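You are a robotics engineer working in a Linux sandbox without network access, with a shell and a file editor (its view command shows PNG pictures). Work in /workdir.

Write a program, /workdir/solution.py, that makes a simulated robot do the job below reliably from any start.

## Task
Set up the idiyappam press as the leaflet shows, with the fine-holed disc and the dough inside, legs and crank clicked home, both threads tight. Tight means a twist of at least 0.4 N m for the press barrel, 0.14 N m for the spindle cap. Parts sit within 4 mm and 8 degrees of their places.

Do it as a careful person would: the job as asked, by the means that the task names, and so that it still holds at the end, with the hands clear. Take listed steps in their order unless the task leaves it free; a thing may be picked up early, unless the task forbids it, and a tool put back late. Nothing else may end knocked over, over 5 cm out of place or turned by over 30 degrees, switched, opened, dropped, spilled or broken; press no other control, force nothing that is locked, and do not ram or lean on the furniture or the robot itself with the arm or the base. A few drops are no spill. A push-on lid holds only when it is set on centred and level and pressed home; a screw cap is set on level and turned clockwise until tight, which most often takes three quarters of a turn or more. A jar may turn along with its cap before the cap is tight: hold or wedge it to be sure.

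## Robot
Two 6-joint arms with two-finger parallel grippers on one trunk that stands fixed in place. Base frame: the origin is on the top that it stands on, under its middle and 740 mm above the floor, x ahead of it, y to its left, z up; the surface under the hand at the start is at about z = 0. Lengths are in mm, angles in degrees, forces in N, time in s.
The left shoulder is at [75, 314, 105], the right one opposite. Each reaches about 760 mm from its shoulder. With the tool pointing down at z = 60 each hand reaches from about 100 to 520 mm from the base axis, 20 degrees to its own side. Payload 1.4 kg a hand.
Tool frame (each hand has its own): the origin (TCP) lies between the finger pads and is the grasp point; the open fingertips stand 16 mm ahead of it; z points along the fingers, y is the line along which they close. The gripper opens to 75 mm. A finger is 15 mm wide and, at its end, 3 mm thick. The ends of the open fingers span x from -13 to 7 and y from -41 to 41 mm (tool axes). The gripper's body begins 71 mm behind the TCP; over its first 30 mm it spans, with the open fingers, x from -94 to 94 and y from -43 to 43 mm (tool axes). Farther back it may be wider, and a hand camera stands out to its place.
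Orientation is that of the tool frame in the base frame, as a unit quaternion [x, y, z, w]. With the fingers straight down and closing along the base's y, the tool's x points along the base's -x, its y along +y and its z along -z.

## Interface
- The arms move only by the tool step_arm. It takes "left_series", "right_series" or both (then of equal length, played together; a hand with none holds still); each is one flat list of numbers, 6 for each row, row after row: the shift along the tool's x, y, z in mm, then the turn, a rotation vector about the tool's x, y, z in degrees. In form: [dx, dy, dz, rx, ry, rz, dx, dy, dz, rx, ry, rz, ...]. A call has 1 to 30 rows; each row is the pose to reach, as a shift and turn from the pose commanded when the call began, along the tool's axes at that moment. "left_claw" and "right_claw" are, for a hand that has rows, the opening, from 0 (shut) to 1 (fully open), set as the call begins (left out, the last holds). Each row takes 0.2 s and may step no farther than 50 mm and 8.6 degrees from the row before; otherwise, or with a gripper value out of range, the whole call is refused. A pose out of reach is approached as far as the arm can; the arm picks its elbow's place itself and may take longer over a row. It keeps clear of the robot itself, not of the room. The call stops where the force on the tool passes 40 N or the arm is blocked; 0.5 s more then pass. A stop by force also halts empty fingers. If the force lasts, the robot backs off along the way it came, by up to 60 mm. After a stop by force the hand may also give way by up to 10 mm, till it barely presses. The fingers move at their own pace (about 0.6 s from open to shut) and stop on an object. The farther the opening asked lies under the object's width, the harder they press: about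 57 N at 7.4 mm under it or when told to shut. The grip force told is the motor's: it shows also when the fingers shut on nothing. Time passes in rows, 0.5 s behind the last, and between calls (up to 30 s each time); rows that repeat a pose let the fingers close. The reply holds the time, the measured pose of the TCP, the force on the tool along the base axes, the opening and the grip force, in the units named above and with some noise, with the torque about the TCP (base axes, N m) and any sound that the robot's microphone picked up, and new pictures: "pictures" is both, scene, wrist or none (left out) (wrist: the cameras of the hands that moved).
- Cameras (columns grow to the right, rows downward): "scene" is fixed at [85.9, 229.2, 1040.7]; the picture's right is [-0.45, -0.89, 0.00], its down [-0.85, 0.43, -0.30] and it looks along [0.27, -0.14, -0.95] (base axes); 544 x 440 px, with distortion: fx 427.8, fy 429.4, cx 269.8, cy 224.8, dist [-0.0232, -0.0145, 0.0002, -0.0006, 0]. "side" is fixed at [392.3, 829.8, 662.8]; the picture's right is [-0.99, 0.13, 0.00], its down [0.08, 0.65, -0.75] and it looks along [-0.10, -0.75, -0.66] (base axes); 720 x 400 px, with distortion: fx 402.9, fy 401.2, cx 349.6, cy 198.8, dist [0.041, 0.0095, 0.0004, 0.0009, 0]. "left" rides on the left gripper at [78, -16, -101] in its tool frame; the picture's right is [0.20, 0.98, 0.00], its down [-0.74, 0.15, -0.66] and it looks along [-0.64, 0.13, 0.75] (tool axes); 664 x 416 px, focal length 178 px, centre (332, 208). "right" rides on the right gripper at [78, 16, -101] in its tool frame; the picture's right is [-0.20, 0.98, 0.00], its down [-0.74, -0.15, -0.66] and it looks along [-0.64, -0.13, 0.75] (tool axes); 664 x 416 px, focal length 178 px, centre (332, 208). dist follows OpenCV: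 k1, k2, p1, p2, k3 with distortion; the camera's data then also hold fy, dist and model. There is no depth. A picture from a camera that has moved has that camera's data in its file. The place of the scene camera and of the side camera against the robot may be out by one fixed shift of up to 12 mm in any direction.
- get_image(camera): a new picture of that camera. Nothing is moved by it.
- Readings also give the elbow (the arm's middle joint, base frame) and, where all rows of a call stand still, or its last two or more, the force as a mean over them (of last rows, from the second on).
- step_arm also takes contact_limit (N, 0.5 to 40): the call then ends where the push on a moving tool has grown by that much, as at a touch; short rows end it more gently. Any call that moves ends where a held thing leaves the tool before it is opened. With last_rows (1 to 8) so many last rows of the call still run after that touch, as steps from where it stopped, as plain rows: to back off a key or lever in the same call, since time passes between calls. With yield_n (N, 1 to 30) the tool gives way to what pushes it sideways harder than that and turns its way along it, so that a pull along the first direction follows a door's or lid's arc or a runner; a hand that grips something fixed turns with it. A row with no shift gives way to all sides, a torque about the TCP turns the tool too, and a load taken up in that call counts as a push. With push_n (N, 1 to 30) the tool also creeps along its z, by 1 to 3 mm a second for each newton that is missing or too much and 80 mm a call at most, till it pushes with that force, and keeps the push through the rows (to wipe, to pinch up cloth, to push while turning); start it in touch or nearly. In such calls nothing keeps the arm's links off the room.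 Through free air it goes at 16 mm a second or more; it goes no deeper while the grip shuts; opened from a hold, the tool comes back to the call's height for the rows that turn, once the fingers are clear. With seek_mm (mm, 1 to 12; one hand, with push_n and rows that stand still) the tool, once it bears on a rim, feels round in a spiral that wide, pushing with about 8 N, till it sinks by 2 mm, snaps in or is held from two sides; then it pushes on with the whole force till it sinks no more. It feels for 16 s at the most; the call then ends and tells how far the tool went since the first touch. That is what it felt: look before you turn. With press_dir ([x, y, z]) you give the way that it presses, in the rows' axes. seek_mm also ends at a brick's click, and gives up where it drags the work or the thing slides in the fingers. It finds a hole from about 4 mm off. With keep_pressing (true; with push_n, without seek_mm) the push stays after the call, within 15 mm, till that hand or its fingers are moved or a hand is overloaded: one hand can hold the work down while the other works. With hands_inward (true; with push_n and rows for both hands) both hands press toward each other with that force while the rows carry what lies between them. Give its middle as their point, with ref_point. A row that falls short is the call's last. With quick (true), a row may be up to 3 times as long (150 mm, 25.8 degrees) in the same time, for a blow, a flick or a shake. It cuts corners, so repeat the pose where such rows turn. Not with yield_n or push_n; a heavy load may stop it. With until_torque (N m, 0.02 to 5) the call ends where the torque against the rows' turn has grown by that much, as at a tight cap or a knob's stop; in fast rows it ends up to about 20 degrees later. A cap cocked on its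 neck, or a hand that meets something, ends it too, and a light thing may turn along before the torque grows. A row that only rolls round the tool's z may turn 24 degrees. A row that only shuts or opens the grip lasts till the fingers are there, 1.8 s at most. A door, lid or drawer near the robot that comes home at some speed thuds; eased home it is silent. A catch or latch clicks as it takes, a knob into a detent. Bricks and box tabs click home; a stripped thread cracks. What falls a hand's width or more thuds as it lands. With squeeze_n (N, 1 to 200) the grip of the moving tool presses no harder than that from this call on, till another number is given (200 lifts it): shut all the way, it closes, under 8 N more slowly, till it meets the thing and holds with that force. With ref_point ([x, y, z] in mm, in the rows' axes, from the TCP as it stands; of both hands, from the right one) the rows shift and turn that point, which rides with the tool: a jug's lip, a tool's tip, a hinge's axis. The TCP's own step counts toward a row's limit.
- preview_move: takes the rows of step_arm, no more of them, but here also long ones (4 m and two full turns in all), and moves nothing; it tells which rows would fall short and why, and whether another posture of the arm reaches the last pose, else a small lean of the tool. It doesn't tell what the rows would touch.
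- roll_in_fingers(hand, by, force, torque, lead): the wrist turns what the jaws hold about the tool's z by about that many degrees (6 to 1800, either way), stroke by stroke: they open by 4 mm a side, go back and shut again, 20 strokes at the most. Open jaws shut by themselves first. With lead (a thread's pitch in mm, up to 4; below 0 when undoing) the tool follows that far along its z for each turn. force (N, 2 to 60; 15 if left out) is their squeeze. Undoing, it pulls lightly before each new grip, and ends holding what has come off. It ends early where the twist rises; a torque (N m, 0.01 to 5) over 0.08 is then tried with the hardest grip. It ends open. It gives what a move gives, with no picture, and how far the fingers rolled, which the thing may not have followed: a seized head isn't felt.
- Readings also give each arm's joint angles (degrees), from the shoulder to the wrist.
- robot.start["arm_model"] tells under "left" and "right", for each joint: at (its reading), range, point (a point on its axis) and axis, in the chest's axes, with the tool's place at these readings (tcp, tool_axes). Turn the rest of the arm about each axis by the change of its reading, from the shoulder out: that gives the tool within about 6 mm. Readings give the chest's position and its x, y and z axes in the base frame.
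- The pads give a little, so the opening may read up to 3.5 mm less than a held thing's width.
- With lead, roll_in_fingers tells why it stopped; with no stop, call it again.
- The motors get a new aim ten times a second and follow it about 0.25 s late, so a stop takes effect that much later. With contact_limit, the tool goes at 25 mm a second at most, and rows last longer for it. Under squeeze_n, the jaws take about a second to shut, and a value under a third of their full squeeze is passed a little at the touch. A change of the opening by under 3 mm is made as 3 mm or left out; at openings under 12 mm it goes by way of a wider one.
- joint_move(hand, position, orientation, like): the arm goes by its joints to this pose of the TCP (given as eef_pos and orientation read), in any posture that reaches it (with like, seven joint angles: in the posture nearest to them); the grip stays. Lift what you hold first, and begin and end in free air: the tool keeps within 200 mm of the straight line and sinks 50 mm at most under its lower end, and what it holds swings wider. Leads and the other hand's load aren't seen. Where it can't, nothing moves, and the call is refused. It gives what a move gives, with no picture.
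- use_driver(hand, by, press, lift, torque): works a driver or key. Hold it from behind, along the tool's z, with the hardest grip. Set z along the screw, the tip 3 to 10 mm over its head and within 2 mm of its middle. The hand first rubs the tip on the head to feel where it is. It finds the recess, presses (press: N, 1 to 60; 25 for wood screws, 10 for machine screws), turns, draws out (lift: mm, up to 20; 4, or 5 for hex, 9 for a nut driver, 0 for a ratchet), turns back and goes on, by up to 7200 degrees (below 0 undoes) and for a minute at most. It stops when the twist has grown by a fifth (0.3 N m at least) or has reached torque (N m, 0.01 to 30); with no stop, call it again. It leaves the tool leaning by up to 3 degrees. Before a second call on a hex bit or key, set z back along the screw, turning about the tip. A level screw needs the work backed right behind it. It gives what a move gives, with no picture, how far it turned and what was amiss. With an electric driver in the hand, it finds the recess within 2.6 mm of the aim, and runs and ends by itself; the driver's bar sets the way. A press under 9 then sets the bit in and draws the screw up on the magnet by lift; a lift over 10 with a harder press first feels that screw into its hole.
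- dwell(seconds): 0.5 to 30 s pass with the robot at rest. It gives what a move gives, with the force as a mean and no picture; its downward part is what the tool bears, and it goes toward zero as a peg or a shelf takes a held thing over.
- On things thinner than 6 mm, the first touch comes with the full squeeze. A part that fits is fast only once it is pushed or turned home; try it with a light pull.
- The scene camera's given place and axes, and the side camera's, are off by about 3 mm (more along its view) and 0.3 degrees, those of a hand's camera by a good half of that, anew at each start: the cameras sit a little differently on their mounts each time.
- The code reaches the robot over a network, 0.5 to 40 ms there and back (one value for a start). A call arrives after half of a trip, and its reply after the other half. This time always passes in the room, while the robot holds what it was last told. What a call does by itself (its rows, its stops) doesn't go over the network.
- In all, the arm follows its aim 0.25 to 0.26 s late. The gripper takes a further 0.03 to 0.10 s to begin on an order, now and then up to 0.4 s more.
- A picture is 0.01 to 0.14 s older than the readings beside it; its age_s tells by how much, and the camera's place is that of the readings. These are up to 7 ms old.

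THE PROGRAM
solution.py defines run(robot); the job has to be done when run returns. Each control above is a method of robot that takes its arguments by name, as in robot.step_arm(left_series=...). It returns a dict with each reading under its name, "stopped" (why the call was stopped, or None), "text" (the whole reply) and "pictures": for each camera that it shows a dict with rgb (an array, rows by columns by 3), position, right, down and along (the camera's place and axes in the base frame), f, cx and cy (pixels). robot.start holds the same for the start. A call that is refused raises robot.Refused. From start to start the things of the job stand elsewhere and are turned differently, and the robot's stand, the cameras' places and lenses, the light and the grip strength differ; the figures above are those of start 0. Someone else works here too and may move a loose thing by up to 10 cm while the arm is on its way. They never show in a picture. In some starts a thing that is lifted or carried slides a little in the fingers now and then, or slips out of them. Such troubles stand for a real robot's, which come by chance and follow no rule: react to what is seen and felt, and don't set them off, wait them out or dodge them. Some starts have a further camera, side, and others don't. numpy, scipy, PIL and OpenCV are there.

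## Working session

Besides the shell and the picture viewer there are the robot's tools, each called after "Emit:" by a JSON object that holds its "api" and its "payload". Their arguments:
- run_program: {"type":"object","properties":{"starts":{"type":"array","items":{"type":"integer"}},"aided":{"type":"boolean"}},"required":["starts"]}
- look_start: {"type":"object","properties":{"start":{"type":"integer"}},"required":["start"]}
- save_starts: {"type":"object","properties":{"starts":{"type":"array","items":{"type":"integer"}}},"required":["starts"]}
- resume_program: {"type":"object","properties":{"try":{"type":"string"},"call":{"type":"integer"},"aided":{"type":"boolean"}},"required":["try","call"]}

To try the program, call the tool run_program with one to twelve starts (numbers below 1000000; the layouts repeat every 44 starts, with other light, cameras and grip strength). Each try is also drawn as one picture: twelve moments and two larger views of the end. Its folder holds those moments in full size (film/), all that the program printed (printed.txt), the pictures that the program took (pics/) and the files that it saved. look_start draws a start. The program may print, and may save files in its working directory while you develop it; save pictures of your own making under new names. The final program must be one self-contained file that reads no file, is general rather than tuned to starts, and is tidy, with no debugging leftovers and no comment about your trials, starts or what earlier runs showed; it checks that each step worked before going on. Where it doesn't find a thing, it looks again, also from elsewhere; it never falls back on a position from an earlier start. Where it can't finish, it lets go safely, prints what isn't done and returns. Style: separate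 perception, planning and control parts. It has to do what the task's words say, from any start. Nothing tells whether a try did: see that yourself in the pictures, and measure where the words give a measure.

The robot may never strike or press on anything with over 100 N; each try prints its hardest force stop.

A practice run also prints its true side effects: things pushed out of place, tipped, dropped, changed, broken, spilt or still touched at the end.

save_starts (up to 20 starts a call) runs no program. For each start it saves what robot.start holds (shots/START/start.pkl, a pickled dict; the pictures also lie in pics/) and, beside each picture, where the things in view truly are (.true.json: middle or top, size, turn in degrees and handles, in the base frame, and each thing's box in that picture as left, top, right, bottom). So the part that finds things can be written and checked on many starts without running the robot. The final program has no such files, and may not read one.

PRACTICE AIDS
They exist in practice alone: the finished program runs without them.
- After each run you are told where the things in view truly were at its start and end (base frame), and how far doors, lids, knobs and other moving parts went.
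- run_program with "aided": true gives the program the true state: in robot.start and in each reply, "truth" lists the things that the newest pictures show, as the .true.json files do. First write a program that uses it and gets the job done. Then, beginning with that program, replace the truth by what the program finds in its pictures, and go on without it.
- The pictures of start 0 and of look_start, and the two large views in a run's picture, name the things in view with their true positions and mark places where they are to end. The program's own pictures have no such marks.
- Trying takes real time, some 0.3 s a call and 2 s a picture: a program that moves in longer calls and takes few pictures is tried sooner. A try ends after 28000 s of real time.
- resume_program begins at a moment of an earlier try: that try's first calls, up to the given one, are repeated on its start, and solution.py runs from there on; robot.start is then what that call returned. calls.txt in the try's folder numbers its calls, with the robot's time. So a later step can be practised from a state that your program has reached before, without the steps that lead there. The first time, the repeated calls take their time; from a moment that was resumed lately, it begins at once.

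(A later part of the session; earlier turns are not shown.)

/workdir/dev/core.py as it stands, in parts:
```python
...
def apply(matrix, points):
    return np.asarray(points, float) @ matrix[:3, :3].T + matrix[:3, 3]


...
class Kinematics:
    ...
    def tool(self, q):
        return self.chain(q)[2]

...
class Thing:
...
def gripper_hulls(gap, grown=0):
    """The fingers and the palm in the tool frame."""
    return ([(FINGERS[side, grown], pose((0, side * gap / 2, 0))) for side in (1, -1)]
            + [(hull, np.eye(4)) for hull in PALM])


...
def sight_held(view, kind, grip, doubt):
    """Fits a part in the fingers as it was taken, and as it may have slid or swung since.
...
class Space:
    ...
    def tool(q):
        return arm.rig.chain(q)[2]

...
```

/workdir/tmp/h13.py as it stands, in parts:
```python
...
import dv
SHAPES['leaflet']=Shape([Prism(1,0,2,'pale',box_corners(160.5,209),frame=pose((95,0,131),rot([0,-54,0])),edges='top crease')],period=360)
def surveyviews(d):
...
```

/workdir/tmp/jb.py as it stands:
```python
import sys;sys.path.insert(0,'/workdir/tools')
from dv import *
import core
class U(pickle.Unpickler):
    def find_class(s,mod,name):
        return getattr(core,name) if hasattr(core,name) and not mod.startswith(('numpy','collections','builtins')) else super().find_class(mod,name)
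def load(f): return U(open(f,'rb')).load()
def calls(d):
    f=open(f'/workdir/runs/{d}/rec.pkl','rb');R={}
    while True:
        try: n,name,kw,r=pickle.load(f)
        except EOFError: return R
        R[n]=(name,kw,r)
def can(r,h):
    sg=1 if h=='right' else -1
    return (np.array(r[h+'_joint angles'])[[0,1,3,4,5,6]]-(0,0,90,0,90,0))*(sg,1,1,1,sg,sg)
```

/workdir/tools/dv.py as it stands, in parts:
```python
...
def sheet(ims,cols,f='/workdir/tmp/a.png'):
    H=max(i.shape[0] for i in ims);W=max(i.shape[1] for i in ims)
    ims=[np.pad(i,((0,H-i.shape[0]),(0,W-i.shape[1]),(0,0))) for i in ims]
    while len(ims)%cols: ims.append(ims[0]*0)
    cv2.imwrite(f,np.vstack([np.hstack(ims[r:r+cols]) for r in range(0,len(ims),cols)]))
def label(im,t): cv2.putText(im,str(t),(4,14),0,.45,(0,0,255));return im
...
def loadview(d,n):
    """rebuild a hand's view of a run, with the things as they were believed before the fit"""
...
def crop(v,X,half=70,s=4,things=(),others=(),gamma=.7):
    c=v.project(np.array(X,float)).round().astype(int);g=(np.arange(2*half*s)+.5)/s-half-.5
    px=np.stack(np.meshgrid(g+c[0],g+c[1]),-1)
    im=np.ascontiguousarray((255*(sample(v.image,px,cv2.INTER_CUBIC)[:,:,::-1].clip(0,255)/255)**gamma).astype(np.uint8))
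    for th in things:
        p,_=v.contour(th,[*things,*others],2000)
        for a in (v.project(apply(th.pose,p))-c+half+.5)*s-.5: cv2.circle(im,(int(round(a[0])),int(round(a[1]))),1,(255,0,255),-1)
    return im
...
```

View /workdir/tmp/a.png

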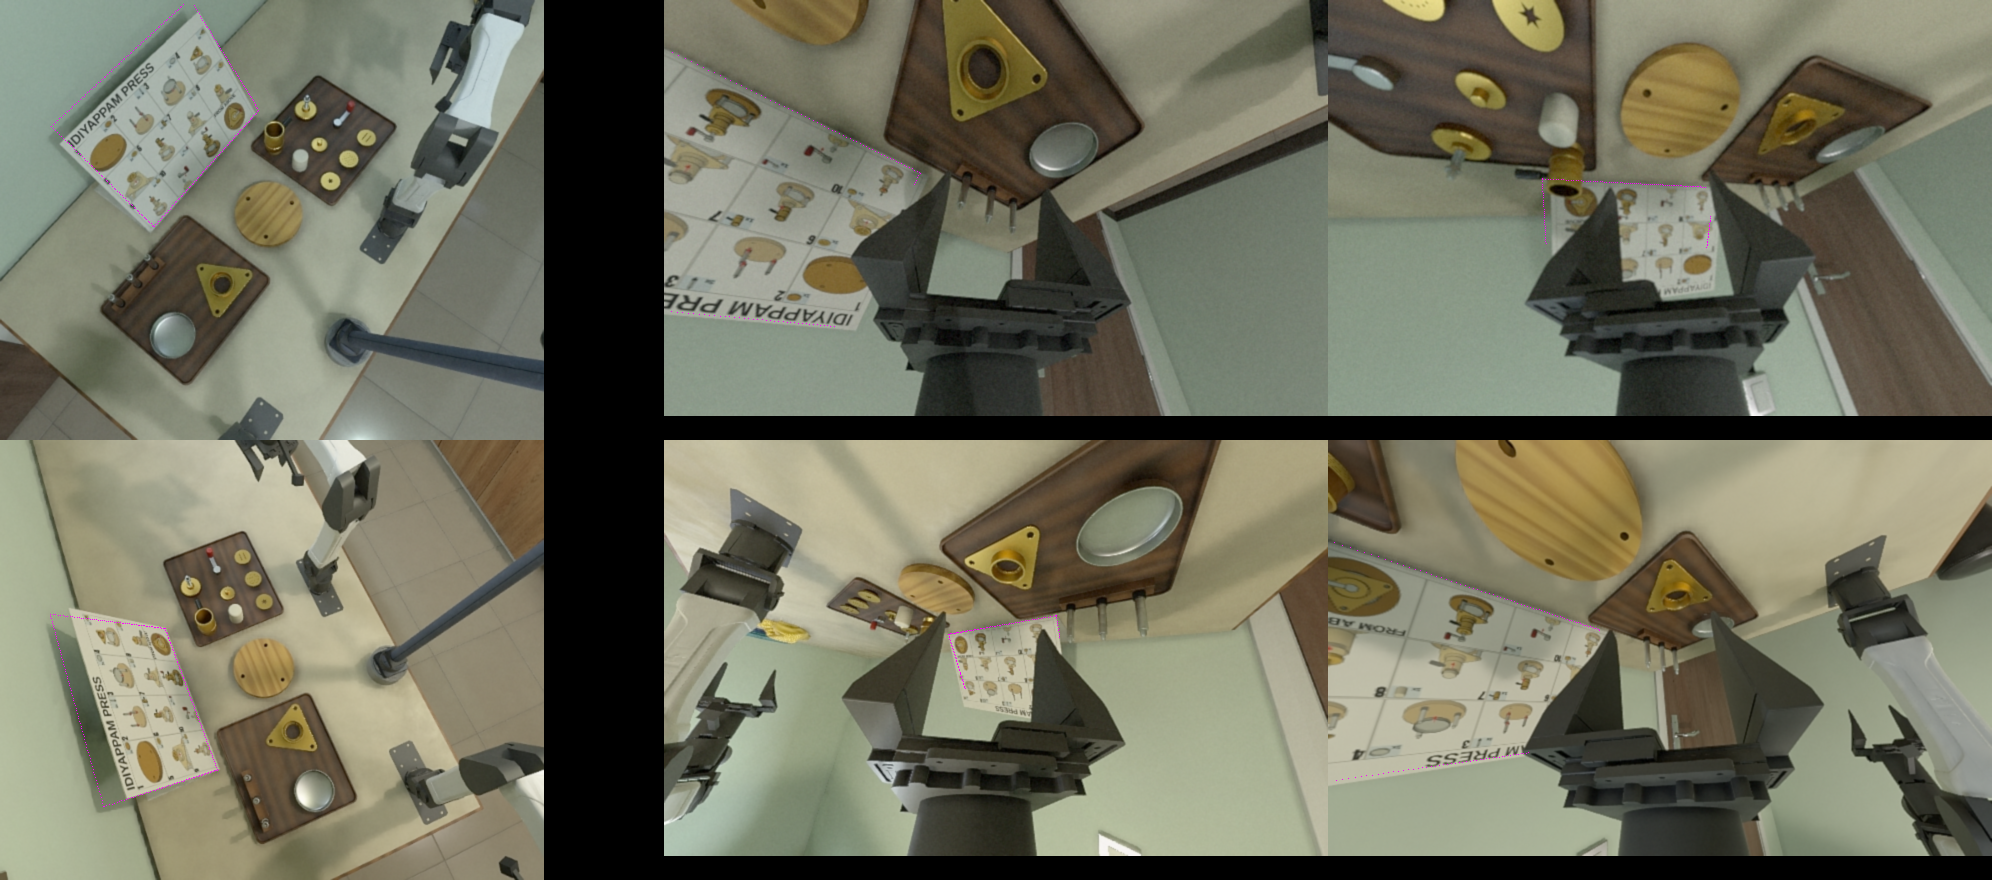

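```bash
cd /workdir; sed -i "s/box_corners(160.5,209),frame=pose((95,0,131),rot(\[0,-54,0\]))/box_corners(147.5,209),frame=pose((69,0,131.5),rot([0,-62,0]))/" tmp/h13.py; export OMP_NUM_THREADS=1; python tmp/h13.py $(ls runs | grep -E "^03[35678]") | awk '{print $1,$2,$3,$4,$5,$6,$7,$8,$9,$10,$11,$12,$13,$14}'
```

```text
033_start176 [6.3 0.3] -0.4 0.53 0.1 | [7.4 0.4] -0.2 0.46 2.3 | 
033_start223 [5.3 2. ] 0.1 0.55 0.1 | [7.7 1.7] 0.0 0.43 2.3 |
033_start226 [15.4 -1.4] 0.2 0.43 0.1 | [ 5.6 -0.5] 0.2 0.47 2.2 |
033_start227 [ 5.1 -1.9] -0.2 0.55 0.1 | [ 6.5 -0.8] 0.0 0.45 2.3
033_start233 [3.8 0.7] 0.3 0.56 0.1 | [ 6.7 -0.3] -0.1 0.46 2.2 |
033_start236 [ 5.5 -0.5] -0.6 0.54 0.1 | [ 7.1 -1.2] -0.6 0.48 2.3
033_start238 [16.1 -1.1] 0.4 0.49 0.1 | [ 6.3 -1.4] 0.2 0.48 2.4 |
033_start239 [15.8 1.1] 0.4 0.51 0.1 | [5.9 0.9] 0.7 0.49 2.4 | 
035_start265 [16.6 0.6] 0.5 0.51 0.1 | [ 6.1 -0.4] 0.2 0.47 2.4 |
035_start266 [ 4.8 -1.7] -0.4 0.56 0.1 | [ 6.9 -1.8] -0.5 0.5 2.3
035_start268 [ 3.4 -0.1] 0.3 0.55 0.1 | [ 5.8 -1.3] 0.5 0.43 2.4
035_start269 [ 3.7 -0. ] 0.1 0.62 0.1 | [6.7 0.4] 0.0 0.45 2.3
035_start272 [4. 1.7] -0.1 0.57 0.1 | [8. 1.3] -0.1 0.42 2.3 | 
035_start273 [ 2.9 -1.1] -0.4 0.61 0.1 | [ 6.7 -1.4] -0.4 0.52 2.2
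035_start274 [ 4.5 -0.6] 0.1 0.57 0.1 | [6.7 0.2] -0.2 0.43 2.2 |
035_start275 [5.2 0.7] -0.1 0.58 0.1 | [6.1 0.2] 0.0 0.5 2.3 | 
036_start320 [4.7 2.5] 0.4 0.55 0.1 | [6.8 1.4] 0.1 0.48 2.1 | 
036_start321 [15.8 -1.2] -0.2 0.47 0.1 | [ 7.1 -1.1] -0.2 0.47 2.1 |
036_start322 [4.6 0.2] 0.0 0.56 0.1 | [6.8 0.8] -0.0 0.47 2.2 | 
036_start323 [3.7 0.4] -0.0 0.57 0.1 | [ 6.4 -0.4] 0.1 0.48 2.2 |
036_start324 [16.8 -1. ] -0.7 0.47 0.1 | [ 7.8 -1.4] -0.7 0.4 2.3
036_start325 [16.5 -1.3] 0.2 0.54 0.1 | [ 6.9 -0.6] -0.0 0.5 2.3 |
036_start326 [15.5 -2.1] -0.0 0.4 0.1 | [6.6 0.2] -0.2 0.39 2.3 | 
036_start327 [3.6 0.3] 0.1 0.56 0.1 | [ 6.3 -0.6] 0.1 0.43 2.3 |
037_start309 [15.9 1.6] 0.7 0.56 0.1 | [6.1 0.2] 0.2 0.49 2.3 | 
037_start310 [ 3.8 -2. ] -0.7 0.56 0.1 | [ 6.5 -2.3] -0.4 0.47
037_start311 [ 48.9 -12.6] 0.5 0.43 0.1 | [7.4 1. ] 0.2 0.45 2.4
037_start312 [4.6 0.1] 0.2 0.58 0.1 | [ 6.5 -0.6] 0.3 0.47 2.2 |
037_start313 [3.6 0.3] 0.3 0.62 0.1 | [6.5 1.6] -0.1 0.41 2.1 | 
037_start322 [4.5 0.1] 0.0 0.56 0.1 | [6.9 0.5] 0.1 0.48 2.1 | 
037_start323 [3.7 0.4] -0.0 0.57 0.1 | [ 6.4 -0.6] 0.2 0.46 2.2 |
037_start326 [15.5 -2.3] -0.0 0.41 0.1 | [6.6 0.1] -0.2 0.4 2.2 | 
038_start314 [ 4.6 -0.9] -0.1 0.55 0.1 | [ 6.1 -0.8] 0.2 0.46 2.1
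038_start315 [ 5.1 -2.7] -0.5 0.58 0.1 | [ 6.3 -2.3] -0.3 0.49 2.3
038_start316 [5.5 1.9] -0.1 0.5 0.1 | [6.9 0.8] 0.2 0.44 2.3 | 
038_start317 [ 3.3 -2.3] -0.4 0.6 0.1 | [ 6.1 -1.2] -0.4 0.49 2.2
038_start318 [5.5 1.6] 0.3 0.54 0.1 | [7. 0.7] 0.3 0.52 2.2 | 
038_start319 [4.8 1.8] 0.2 0.55 0.1 | [5.8 0.9] 0.2 0.48 2.2 | 
038_start320 [4.7 2.5] 0.4 0.54 0.1 | [6.5 1.7] 0.1 0.47 2.2 | 
038_start321 [15.8 -1.2] -0.2 0.47 0.1 | [ 7.3 -1. ] -0.1 0.48 2.1
```

View /workdir/tmp/a.png

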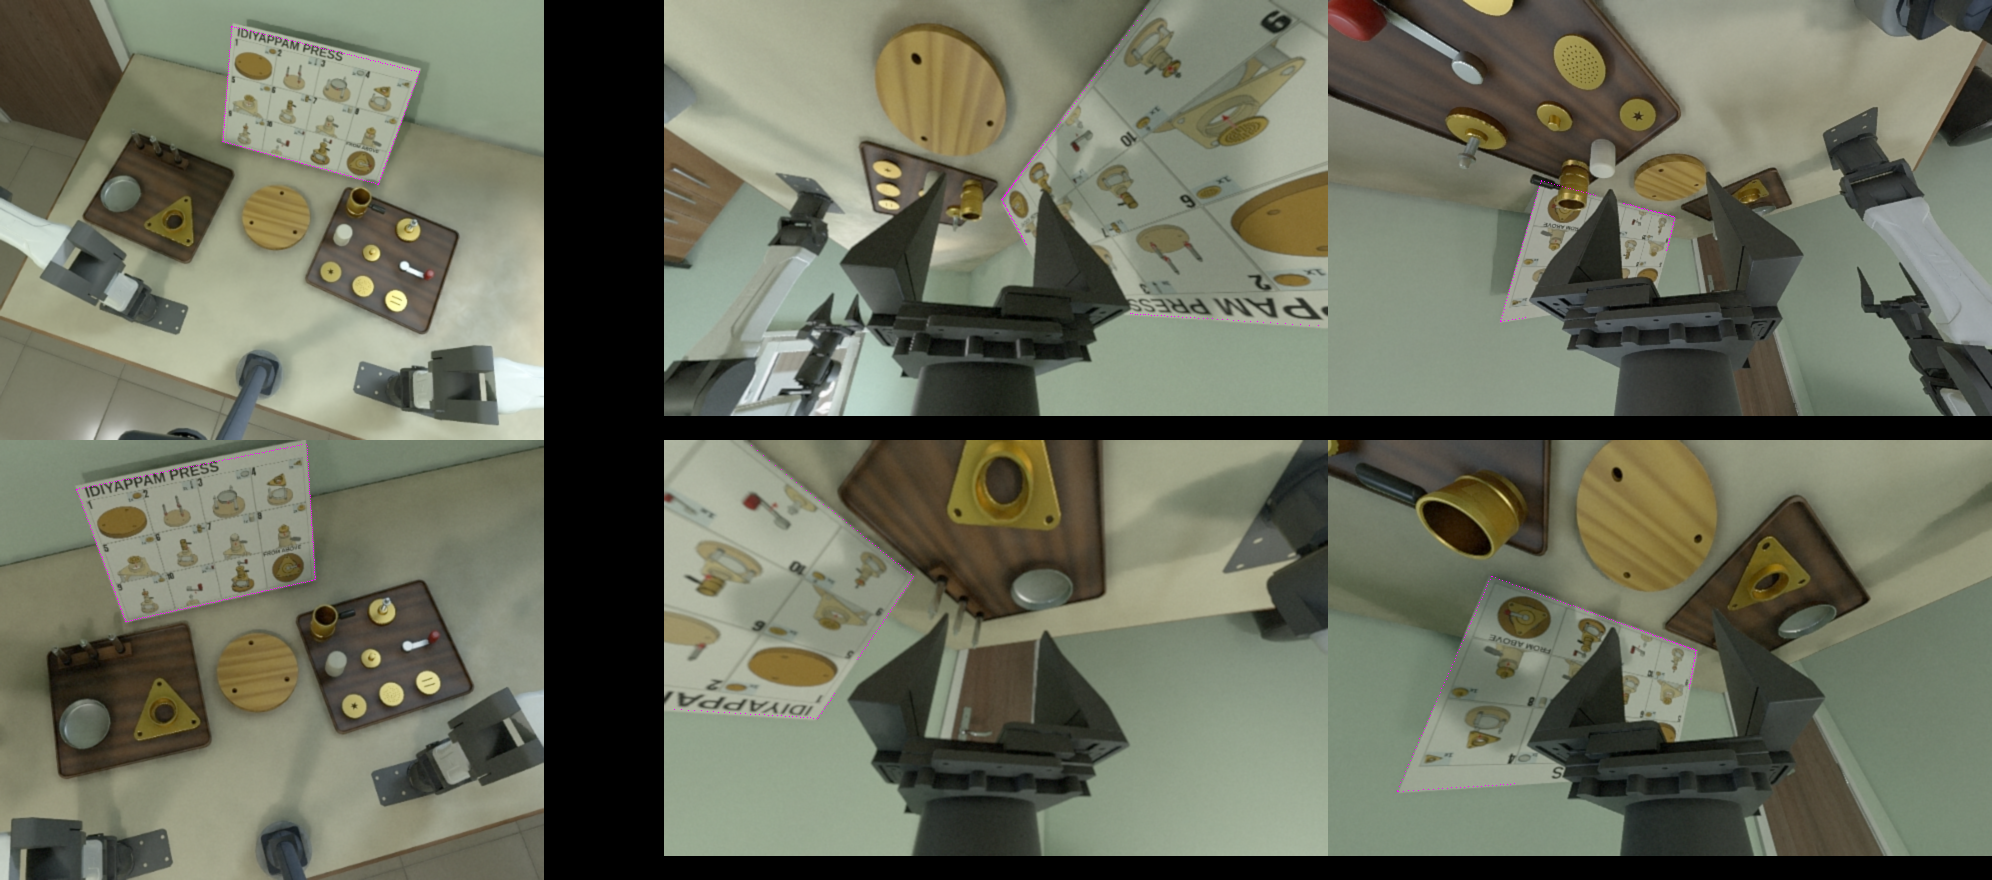

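```bash
cd /workdir; awk '$1>=157 && $1<=225' runs/038_start319/out.txt | grep -vE "sight_press" | cut -c1-170
```

```text
 157  stock cpu 134.25 missing {}
 157  NEW board@[307.1 150.5  -0. ] err[-0.9 -1.5 -0. ] yaw0.2 tilt 0.0/0
 157  NEW leg@[437.4 471.5  30.7] err[44.4 -4.5 33.7] yaw0.0 tilt 104.0/101
 157  TIPPED press leg [393.0, 476.0, 17.0] 101 [-3.0, 37.0]
 157  === STEP 1 leg clock 324.3 cpu 134.25
 158  travel left [371.5 474.6  59.5] -3 36 gap 30.4
 159  sight_part 0.41 leg@[440.1 473.9  30.8] err[47.1 -2.1 33.8] yaw0.0 tilt 104.0/101 trim [-0.6  1.7 -0.5 -3.4 -1.3 -2. ]
 160  approach z 36.55 miss [0.8 0.  0.1] [0.2 0.1 0.2] F [0.6 1.  1. ] gap 30.4
 161  approach z 24.55 miss [0.7 0.6 0.9] [0.3 0.3 0.1] F [-0.5 -0.7  2.1] gap 30.4
 162  sight_part 0.43 leg@[442.4 475.2  30.6] err[49.4 -0.8 33.6] yaw0.0 tilt 104.0/101 trim [-2.1  3.6 -2.1 -2.3 -2.8 -2.7]
 163  approach z 19.43 miss [ 0.6 -0.3 -0.9] [ 0.4  0.2 -0.2] F [0.8 0.2 2.6] gap 30.4
 164  approach z 14.43 miss [0.6 0.2 0.1] [ 0.4  0.4 -0.4] F [ 0.7 -0.8  2.6] gap 30.4
 165  fingers 0 -> 12.9
 168  travel left [280.8 206.7 103.2] -134 -68 gap 12.9
 169  sight_held 0.29 [ 4.7  4.9 -1. ] [ 3.6 -3.8 -0.7]
 169  TRUE-taken [-1.1 -0.3  5.1] tilt 3 0.76 TRUE-grip [ 1.4 -0.   6.3] 4.56
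 170  approach z 30.0 miss [0.9 0.6 1.5] [ 0.4 -0.2 -0.2] F [-0.6 -3.5 -2. ] gap 12.9
 171  approach z 25.0 miss [-1.4  1.8 -0.6] [ 1.   0.3 -0.4] F [ 0.  -0.4  0.7] gap 12.9
 172  sight_held 0.3 [-2.6 -2.9  2.2] [-2.6  2.5  0.1]
 172  TRUE-taken [-1.1 -0.2  4.6] tilt 2 4.94 TRUE-grip [-2.1 -0.3  2.7] 8.52
 173  approach z 19.0 miss [-0.8  0.9  3.5] [ 0.6  0.1 -0.5] F [0.4 1.4 3.6] gap 12.9
 174  press 3 hd -134.44 lag -0.15 miss [-0.7  0.6  2.1] z 22.59 F [-0.6  2.6  2.4] M -0.09 gap 12.9
 175  press 6 hd -134.44 lag 0.43 miss [-1.7  1.4  0.7] z 21.13 F [-0.4  0.9  7.2] M -0.04 gap 12.9
 176  approach z 13.0 miss [-2.3  2.2  8. ] [0.1 0.5 0.9] F [-0.9  1.5  7.2] gap 12.9
 177  press 3 hd -134.44 lag 0.81 miss [-1.4  1.7  2.8] z 21.79 F [-0.5  0.5  3.5] M -0.13 gap 12.9
 178  press 6 hd -134.44 lag 0.73 miss [-2.   1.   2.1] z 21.11 F [0.4 1.3 5. ] M -0.05 gap 12.9
 179  press 9 hd -134.44 lag 0.99 miss [-2.5  1.2  0.8] z 19.81 F [-0.1  0.6 10.3] M -0.06 gap 12.9
 180  press 12 hd -134.44 lag 1.45 miss [-2.9  2.1 -0.3] z 18.72 F [ 0.8  1.9 16.1] M -0.05 gap 12.9
 182  travel left [280.6 206.9 101.5] -134 -72 gap 12.9
 183  sight_held 0.31 [-5.3 -5.   0.7] [-4.2  4.5 -0.5]
 183  TRUE-taken [-0.7 -0.6  4.4] tilt 7 3.24 TRUE-grip [-2.9 -0.5  3.7] 2.94
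 184  approach z 30.0 miss [-1.  -0.4 -1.6] [-0.5  0.1  0.2] F [-0.3  2.6  0.4] gap 12.9
 185  approach z 25.0 miss [ 0.5 -1.   0.1] [-0.5 -0.3  0.7] F [-0.6  1.2  1.2] gap 12.9
 186  sight_held 0.3 [ 5.8  5.4 -0.5] [ 4.6 -5.  -2.3]
 186  TRUE-taken [-0.3 -0.9  4.6] tilt 10 6.14 TRUE-grip [ 2.1 -0.7  6. ] 12.89
 187  approach z 19.0 miss [ 1.1 -0.5  0.3] [-0.2 -0.6  0. ] F [ 0.3 -3.  -1.9] gap 12.9
 188  approach z 13.0 miss [-1.5 -0.1  0.4] [ 0.5  0.2 -0.6] F [ 0.8  0.7 -0.1] gap 12.9
 189  approach z 7.0 miss [0.2 2.3 5.6] [ 1.6 -0.  -0.8] F [-1.  -0.1  5.7] gap 12.9
 190  press 3 hd -132.12 lag -0.76 miss [0.1 0.4 1.9] z 12.59 F [-1.2  0.8  1.8] M -0.06 gap 12.9
 191  press 6 hd -132.12 lag -0.62 miss [-0.7 -0.1  0.9] z 11.6 F [-0.7  0.3  3.7] M -0.03 gap 12.9
 192  press 9 hd -132.12 lag -0.46 miss [-0.7 -0.2  0.3] z 10.91 F [-0.5  2.3  6.5] M -0.07 gap 12.9
 193  press 12 hd -132.12 lag -0.36 miss [-0.5 -0.2 -0.6] z 10.01 F [-1.3  0.9  9.9] M -0.01 gap 12.9
 194  press 6 hd -132.12 lag -0.52 miss [-0.4  0.1  4.1] z 11.16 F [ 0.7 -0.4  6.7] M 0.01 gap 12.9
 195  press 10 hd -132.12 lag -0.46 miss [-0.3 -0.3  3.3] z 10.28 F [0.8 0.2 9. ] M 0.02 gap 12.9
 196  press 14 hd -132.12 lag -0.29 miss [-0.1  0.   2.6] z 9.64 F [-0.1  1.3 14.4] M 0.05 gap 12.9
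 197  press 17 hd -132.12 lag -0.31 miss [-0.2 -0.2  2.2] z 9.22 F [-1.3  0.2 16.2] M 0.04 gap 12.9
 198  press 20 hd -132.12 lag -0.39 miss [-0.6 -0.8  1.6] z 8.62 F [ 0.4  1.1 19.9] M 0.03 gap 12.9
 199  press 23 hd -132.12 lag -0.32 miss [-0.7 -0.8  1.3] z 8.28 F [ 0.6  0.1 20.8] M 0.0 gap 12.9
 200  press 26 hd -132.12 lag -0.34 miss [-0.8 -1.   1. ] z 8.0 F [-0.3  1.2 23.7] M -0.03 gap 12.9
 202  travel left [282.2 207.4 105. ] -132 -62 gap 12.9
 203  sight_held 0.27 [-3.5 -3.9  1.8] [-3.7  3.3  0.2]
 203  TRUE-taken [-1.6 -0.6  4.6] tilt 4 6.92 TRUE-grip [-2.8 -0.6  3.4] 11.75
 204  approach z 30.0 miss [-0.2  0.7 -0.8] [0.1 0.2 0.1] F [0.3 0.  0.8] gap 12.9
 205  approach z 25.0 miss [-0.   0.5 -1. ] [-0.   0.1  0.1] F [ 0.4 -0.6  0.6] gap 12.9
 206  sight_held 0.3 [-0.6 -1.8  1. ] [-2.   1.3 -0. ]
 206  TRUE-taken [-0.4 -1.5  4.8] tilt 8 4.99 TRUE-grip [-0.3 -2.   3.7] 2.73
 207  approach z 19.0 miss [2.  0.2 0.9] [ 0.3 -0.1 -0.3] F [ 0.9  0.6 -0.6] gap 12.9
 208  approach z 13.0 miss [ 2.9 -0.7  7.8] [ 0.9 -0.8 -1.1] F [1.3 1.7 6.4] gap 12.9
 209  press 3 hd -134.38 lag -0.38 miss [ 1.5 -0.2  1.5] z 20.33 F [ 0.2 -0.4  4.2] M 0.15 gap 12.9
 210  press 6 hd -134.38 lag -0.17 miss [ 0.4 -0.5  0.7] z 19.5 F [-0.1  1.   5.5] M 0.13 gap 12.9
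 211  press 9 hd -134.38 lag 1.16 miss [-0.8  2.  -1.9] z 16.91 F [0.4 0.7 7.8] M -0.03 gap 12.9
 212  approach z 7.0 miss [ 3.3 -2.3 15.2] [ 1.7 -1.2 -2. ] F [-0.4  1.9  7.3] gap 12.9
 213  press 3 hd -134.38 lag -0.65 miss [ 0.5 -1.7  0.5] z 20.72 F [-0.1 -0.5  0.2] M 0.1 gap 12.9
 214  press 6 hd -134.38 lag 0.15 miss [-0.7 -0.7 -0.9] z 19.25 F [1.1 0.  3.8] M -0.11 gap 12.9
 215  press 6 hd -134.38 lag 0.16 miss [-0.8 -1.  11.3] z 18.26 F [-1.2  2.4 12.7] M -0.23 gap 12.9
 217  travel left [280.2 206.4 102.2] -134 -71 gap 12.9
 218  sight_held 0.31 [-0.5 -1.6  1. ] [-1.8  1.3  0. ]
 218  TRUE-taken [-1.4 -0.6  4.4] tilt 7 3.06 TRUE-grip [-1.2 -1.1  3.3] 0.9
 219  approach z 30.0 miss [ 0.  -0.4  0.4] [ 0.3  0.6 -0.2] F [ 0.9  0.2 -2.4] gap 12.9
 220  approach z 25.0 miss [ 0.   0.4 -0.1] [0.  0.2 0. ] F [0.9 1.7 1. ] gap 12.9
 221  sight_held 0.38 [-3.2 -3.3  1.1] [-3.1  3.   0. ]
 221  TRUE-taken [-1.4 -0.8  5.1] tilt 6 2.15 TRUE-grip [-2.5 -0.8  4.1] 2.22
 222  approach z 19.0 miss [-0.3 -0.5  3.5] [ 0.3  0.1 -0.1] F [0.3 2.9 1.9] gap 12.9
 223  press 3 hd -134.37 lag -0.16 miss [-0.2 -1.3  1.8] z 22.21 F [-0.4  2.3  4.9] M -0.06 gap 12.9
 224  press 6 hd -134.37 lag 0.38 miss [-0.6  0.1  1.1] z 21.56 F [-1.9  1.5  7.4] M -0.05 gap 12.9
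 225  approach z 13.0 miss [-1.2  0.7  9. ] [0.6 0.3 0.7] F [-2.5  0.6  8.5] gap 12.9
```

```bash
cd /workdir; cat > tmp/h1.py <<'E'
import sys;sys.path.insert(0,'tools')
from dv import *
ims=[]
for a in sys.argv[1:]:
    d,n=a.split(':');n=int(n)
    v=loadview(d,n);v.own_hulls=gripper_hulls(v.gap+2)
    q,g=sight_held(v,v.held.kind,v.grip,False)
    X=apply(v.tool@v.grip,(0,0,45))
    ims.append(label(crop(v,X,110,2),a))
    ims.append(label(crop(v,X,110,2,[Thing(v.held.kind,v.tool@v.grip)]),'taken'))
    ims.append(label(crop(v,X,110,2,[Thing(v.held.kind,v.tool@g)]),f'{q:.2f} {(v.tool@g-v.tool@v.grip)[:3,3]}'))
sheet(ims,3)
E
export OMP_NUM_THREADS=1; python tmp/h1.py 038_start319:169 038_start319:172; grep -hE "sight_held|TRUE-taken" runs/038_start3{14,16,18,19,21}/out.txt | grep -A1 sight_held | awk '/sight_held/{a=$0} /TRUE/{print a, $0}' | awk '$3<0.42' | cut -c1-170 | tail -32
```

```text
 358  sight_held 0.39 [ 1.9 -0.2  0.8] [-1.8 -2.3  0.6]  358  TRUE-taken [-5.9  0.3 14. ] tilt 0 0.38 TRUE-grip [-4.9 -0.6 13.3] 3.33
 361  sight_held 0.4 [ 2.1 -0.4  0.6] [-2.2 -2.7 -0.2]  361  TRUE-taken [-5.3 -0.3 13.7] tilt 3 3.22 TRUE-grip [-4.1 -1.2 13.1] 0.55
 374  sight_held 0.36 [ 0.5  1.  -0.1] [-0.3 -0.5 -0. ]  374  TRUE-taken [-5.6 -0.2 13.6] tilt 3 2.92 TRUE-grip [-4.7 -1.1 13.6] 2.35
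 377  sight_held 0.37 [0.4 1.1 0.3] [ 0.1 -0.1 -0. ]  377  TRUE-taken [-5.7  0.3 13.2] tilt 1 0.99 TRUE-grip [-5.3 -0.6 12.9] 0.9
 390  sight_held 0.41 [ 2.5 -0.6  0.3] [-2.5 -3.1  1. ]  390  TRUE-taken [-5.7 -0.4 13.4] tilt 1 0.5 TRUE-grip [-4.6 -1.3 13.2] 4.47
 393  sight_held 0.39 [ 2.2 -0.6  0.7] [-2.4 -2.7 -0.5]  393  TRUE-taken [-4.4 -0.1 13.1] tilt 4 4.22 TRUE-grip [-3.4 -1.  12.3] 0.76
 510  sight_held 0.32 [-0.4  0.4 -0.3] [-0.2 -0.   0.1]  510  TRUE-taken [ 0.4 -0.5 -1.9] tilt 1 1.12 TRUE-grip [-0.1 -0.2 -1.6] 0.93
 513  sight_held 0.38 [-0.8  0.5 -3.4] [-0.   1.1  2.8]  513  TRUE-taken [ 0.8 -1.  -2.1] tilt 1 0.8 TRUE-grip [ 0.8 -0.5  1.3] 1.64
 260  sight_held 0.39 [-0.3  0.  -0.3] [ 0.1  0.1 -0. ]  260  TRUE-taken [ 0.5  0.3 -0.4] tilt 1 0.73 TRUE-grip [ 0.4  0.1 -0.1] 0.89
 263  sight_held 0.37 [-0.1 -0.1 -0.2] [-0.1 -0.  -0. ]  263  TRUE-taken [ 0.   0.1 -0.1] tilt 0 0.19 TRUE-grip [-0.   0.   0.1] 0.23
 277  sight_held 0.38 [ 0.5 -0.3 -2.7] [0.4 0.2 0.1]  277  TRUE-taken [ 0.2  0.1 -0.7] tilt 1 0.75 TRUE-grip [1.  0.2 2. ] 0.36
 280  sight_held 0.36 [ 0.  -0.2 -0.2] [-0.1 -0.1 -0. ]  280  TRUE-taken [-0.   1.  -0.4] tilt 1 0.39 TRUE-grip [ 0.   0.9 -0.2] 0.5
 169  sight_held 0.29 [ 4.7  4.9 -1. ] [ 3.6 -3.8 -0.7]  169  TRUE-taken [-1.1 -0.3  5.1] tilt 3 0.76 TRUE-grip [ 1.4 -0.   6.3] 4.56
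 172  sight_held 0.3 [-2.6 -2.9  2.2] [-2.6  2.5  0.1]  172  TRUE-taken [-1.1 -0.2  4.6] tilt 2 4.94 TRUE-grip [-2.1 -0.3  2.7] 8.52
 183  sight_held 0.31 [-5.3 -5.   0.7] [-4.2  4.5 -0.5]  183  TRUE-taken [-0.7 -0.6  4.4] tilt 7 3.24 TRUE-grip [-2.9 -0.5  3.7] 2.94
 186  sight_held 0.3 [ 5.8  5.4 -0.5] [ 4.6 -5.  -2.3]  186  TRUE-taken [-0.3 -0.9  4.6] tilt 10 6.14 TRUE-grip [ 2.1 -0.7  6. ] 12.89
 203  sight_held 0.27 [-3.5 -3.9  1.8] [-3.7  3.3  0.2]  203  TRUE-taken [-1.6 -0.6  4.6] tilt 4 6.92 TRUE-grip [-2.8 -0.6  3.4] 11.75
 206  sight_held 0.3 [-0.6 -1.8  1. ] [-2.   1.3 -0. ]  206  TRUE-taken [-0.4 -1.5  4.8] tilt 8 4.99 TRUE-grip [-0.3 -2.   3.7] 2.73
 218  sight_held 0.31 [-0.5 -1.6  1. ] [-1.8  1.3  0. ]  218  TRUE-taken [-1.4 -0.6  4.4] tilt 7 3.06 TRUE-grip [-1.2 -1.1  3.3] 0.9
 221  sight_held 0.38 [-3.2 -3.3  1.1] [-3.1  3.   0. ]  221  TRUE-taken [-1.4 -0.8  5.1] tilt 6 2.15 TRUE-grip [-2.5 -0.8  4.1] 2.22
 235  sight_held 0.3 [-7.4 -6.3 -0.1] [-5.3  6.2 -1.1]  235  TRUE-taken [-0.8 -0.6  4.2] tilt 9 5.1 TRUE-grip [-3.9 -0.3  4.2] 3.29
 238  sight_held 0.29 [3.7 4.6 1.5] [ 3.6 -3.1  1.4]  238  TRUE-taken [ 0.6 -0.2  4.6] tilt 12 8.5 TRUE-grip [ 2.7 -0.2  3.8] 13.2
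 255  sight_held 0.29 [-3.5 -3.4  1.6] [-3.2  3.3  0.2]  255  TRUE-taken [-1.2 -1.2  5.7] tilt 1 4.47 TRUE-grip [-2.4 -1.1  4.5] 9.09
 258  sight_held 0.29 [-0.6 -1.8  0.9] [-1.9  1.3 -0. ]  258  TRUE-taken [ 0.2 -0.7  4.8] tilt 8 4.81 TRUE-grip [ 0.3 -1.2  3.8] 2.59
 394  sight_held 0.28 [-0.1  0.  -0.1] [0.3 0.2 0. ]  394  TRUE-taken [-0.1  0.3  1. ] tilt 1 1.2 TRUE-grip [0.1 0.4 1.1] 1.46
 397  sight_held 0.28 [-0.  -0.1 -0.2] [0.2 0.2 0. ]  397  TRUE-taken [-0.4 -0.5  0.4] tilt 1 0.68 TRUE-grip [-0.2 -0.3  0.5] 0.59
 526  sight_held 0.33 [ 0.   0.1 -0.3] [ 0. -0.  0.]  526  TRUE-taken [ 0.2 -0.4  0.6] tilt 2 1.71 TRUE-grip [ 0.2 -0.3  0.9] 1.72
 529  sight_held 0.31 [ 0.2  0.2 -0.2] [ 0.  -0.1  0. ]  529  TRUE-taken [-0.2 -0.1  1. ] tilt 0 0.43 TRUE-grip [-0.1  0.1  1.2] 0.36
 331  sight_held 0.3 [ 0.4  0.  -0.2] [-0.1 -0.2  0. ]  331  TRUE-taken [0.5 0.3 0.6] tilt 1 1.23 TRUE-grip [0.6 0.6 0.7] 1.05
 334  sight_held 0.31 [ 0.4  0.  -0.2] [-0.1 -0.1  0. ]  334  TRUE-taken [0.4 1.  0.3] tilt 0 0.56 TRUE-grip [0.5 1.3 0.5] 0.4
 406  sight_held 0.32 [0.5 0.2 0.1] [0.2 0.  0. ]  406  TRUE-taken [-0.3 -0.   0.9] tilt 2 1.28 TRUE-grip [0.1 0.3 0.8] 1.53
 409  sight_held 0.33 [0.5 0.2 0.1] [0.2 0.  0. ]  409  TRUE-taken [-0.1 -0.3  0.6] tilt 0 0.28 TRUE-grip [ 0.4 -0.   0.6] 0.41
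```

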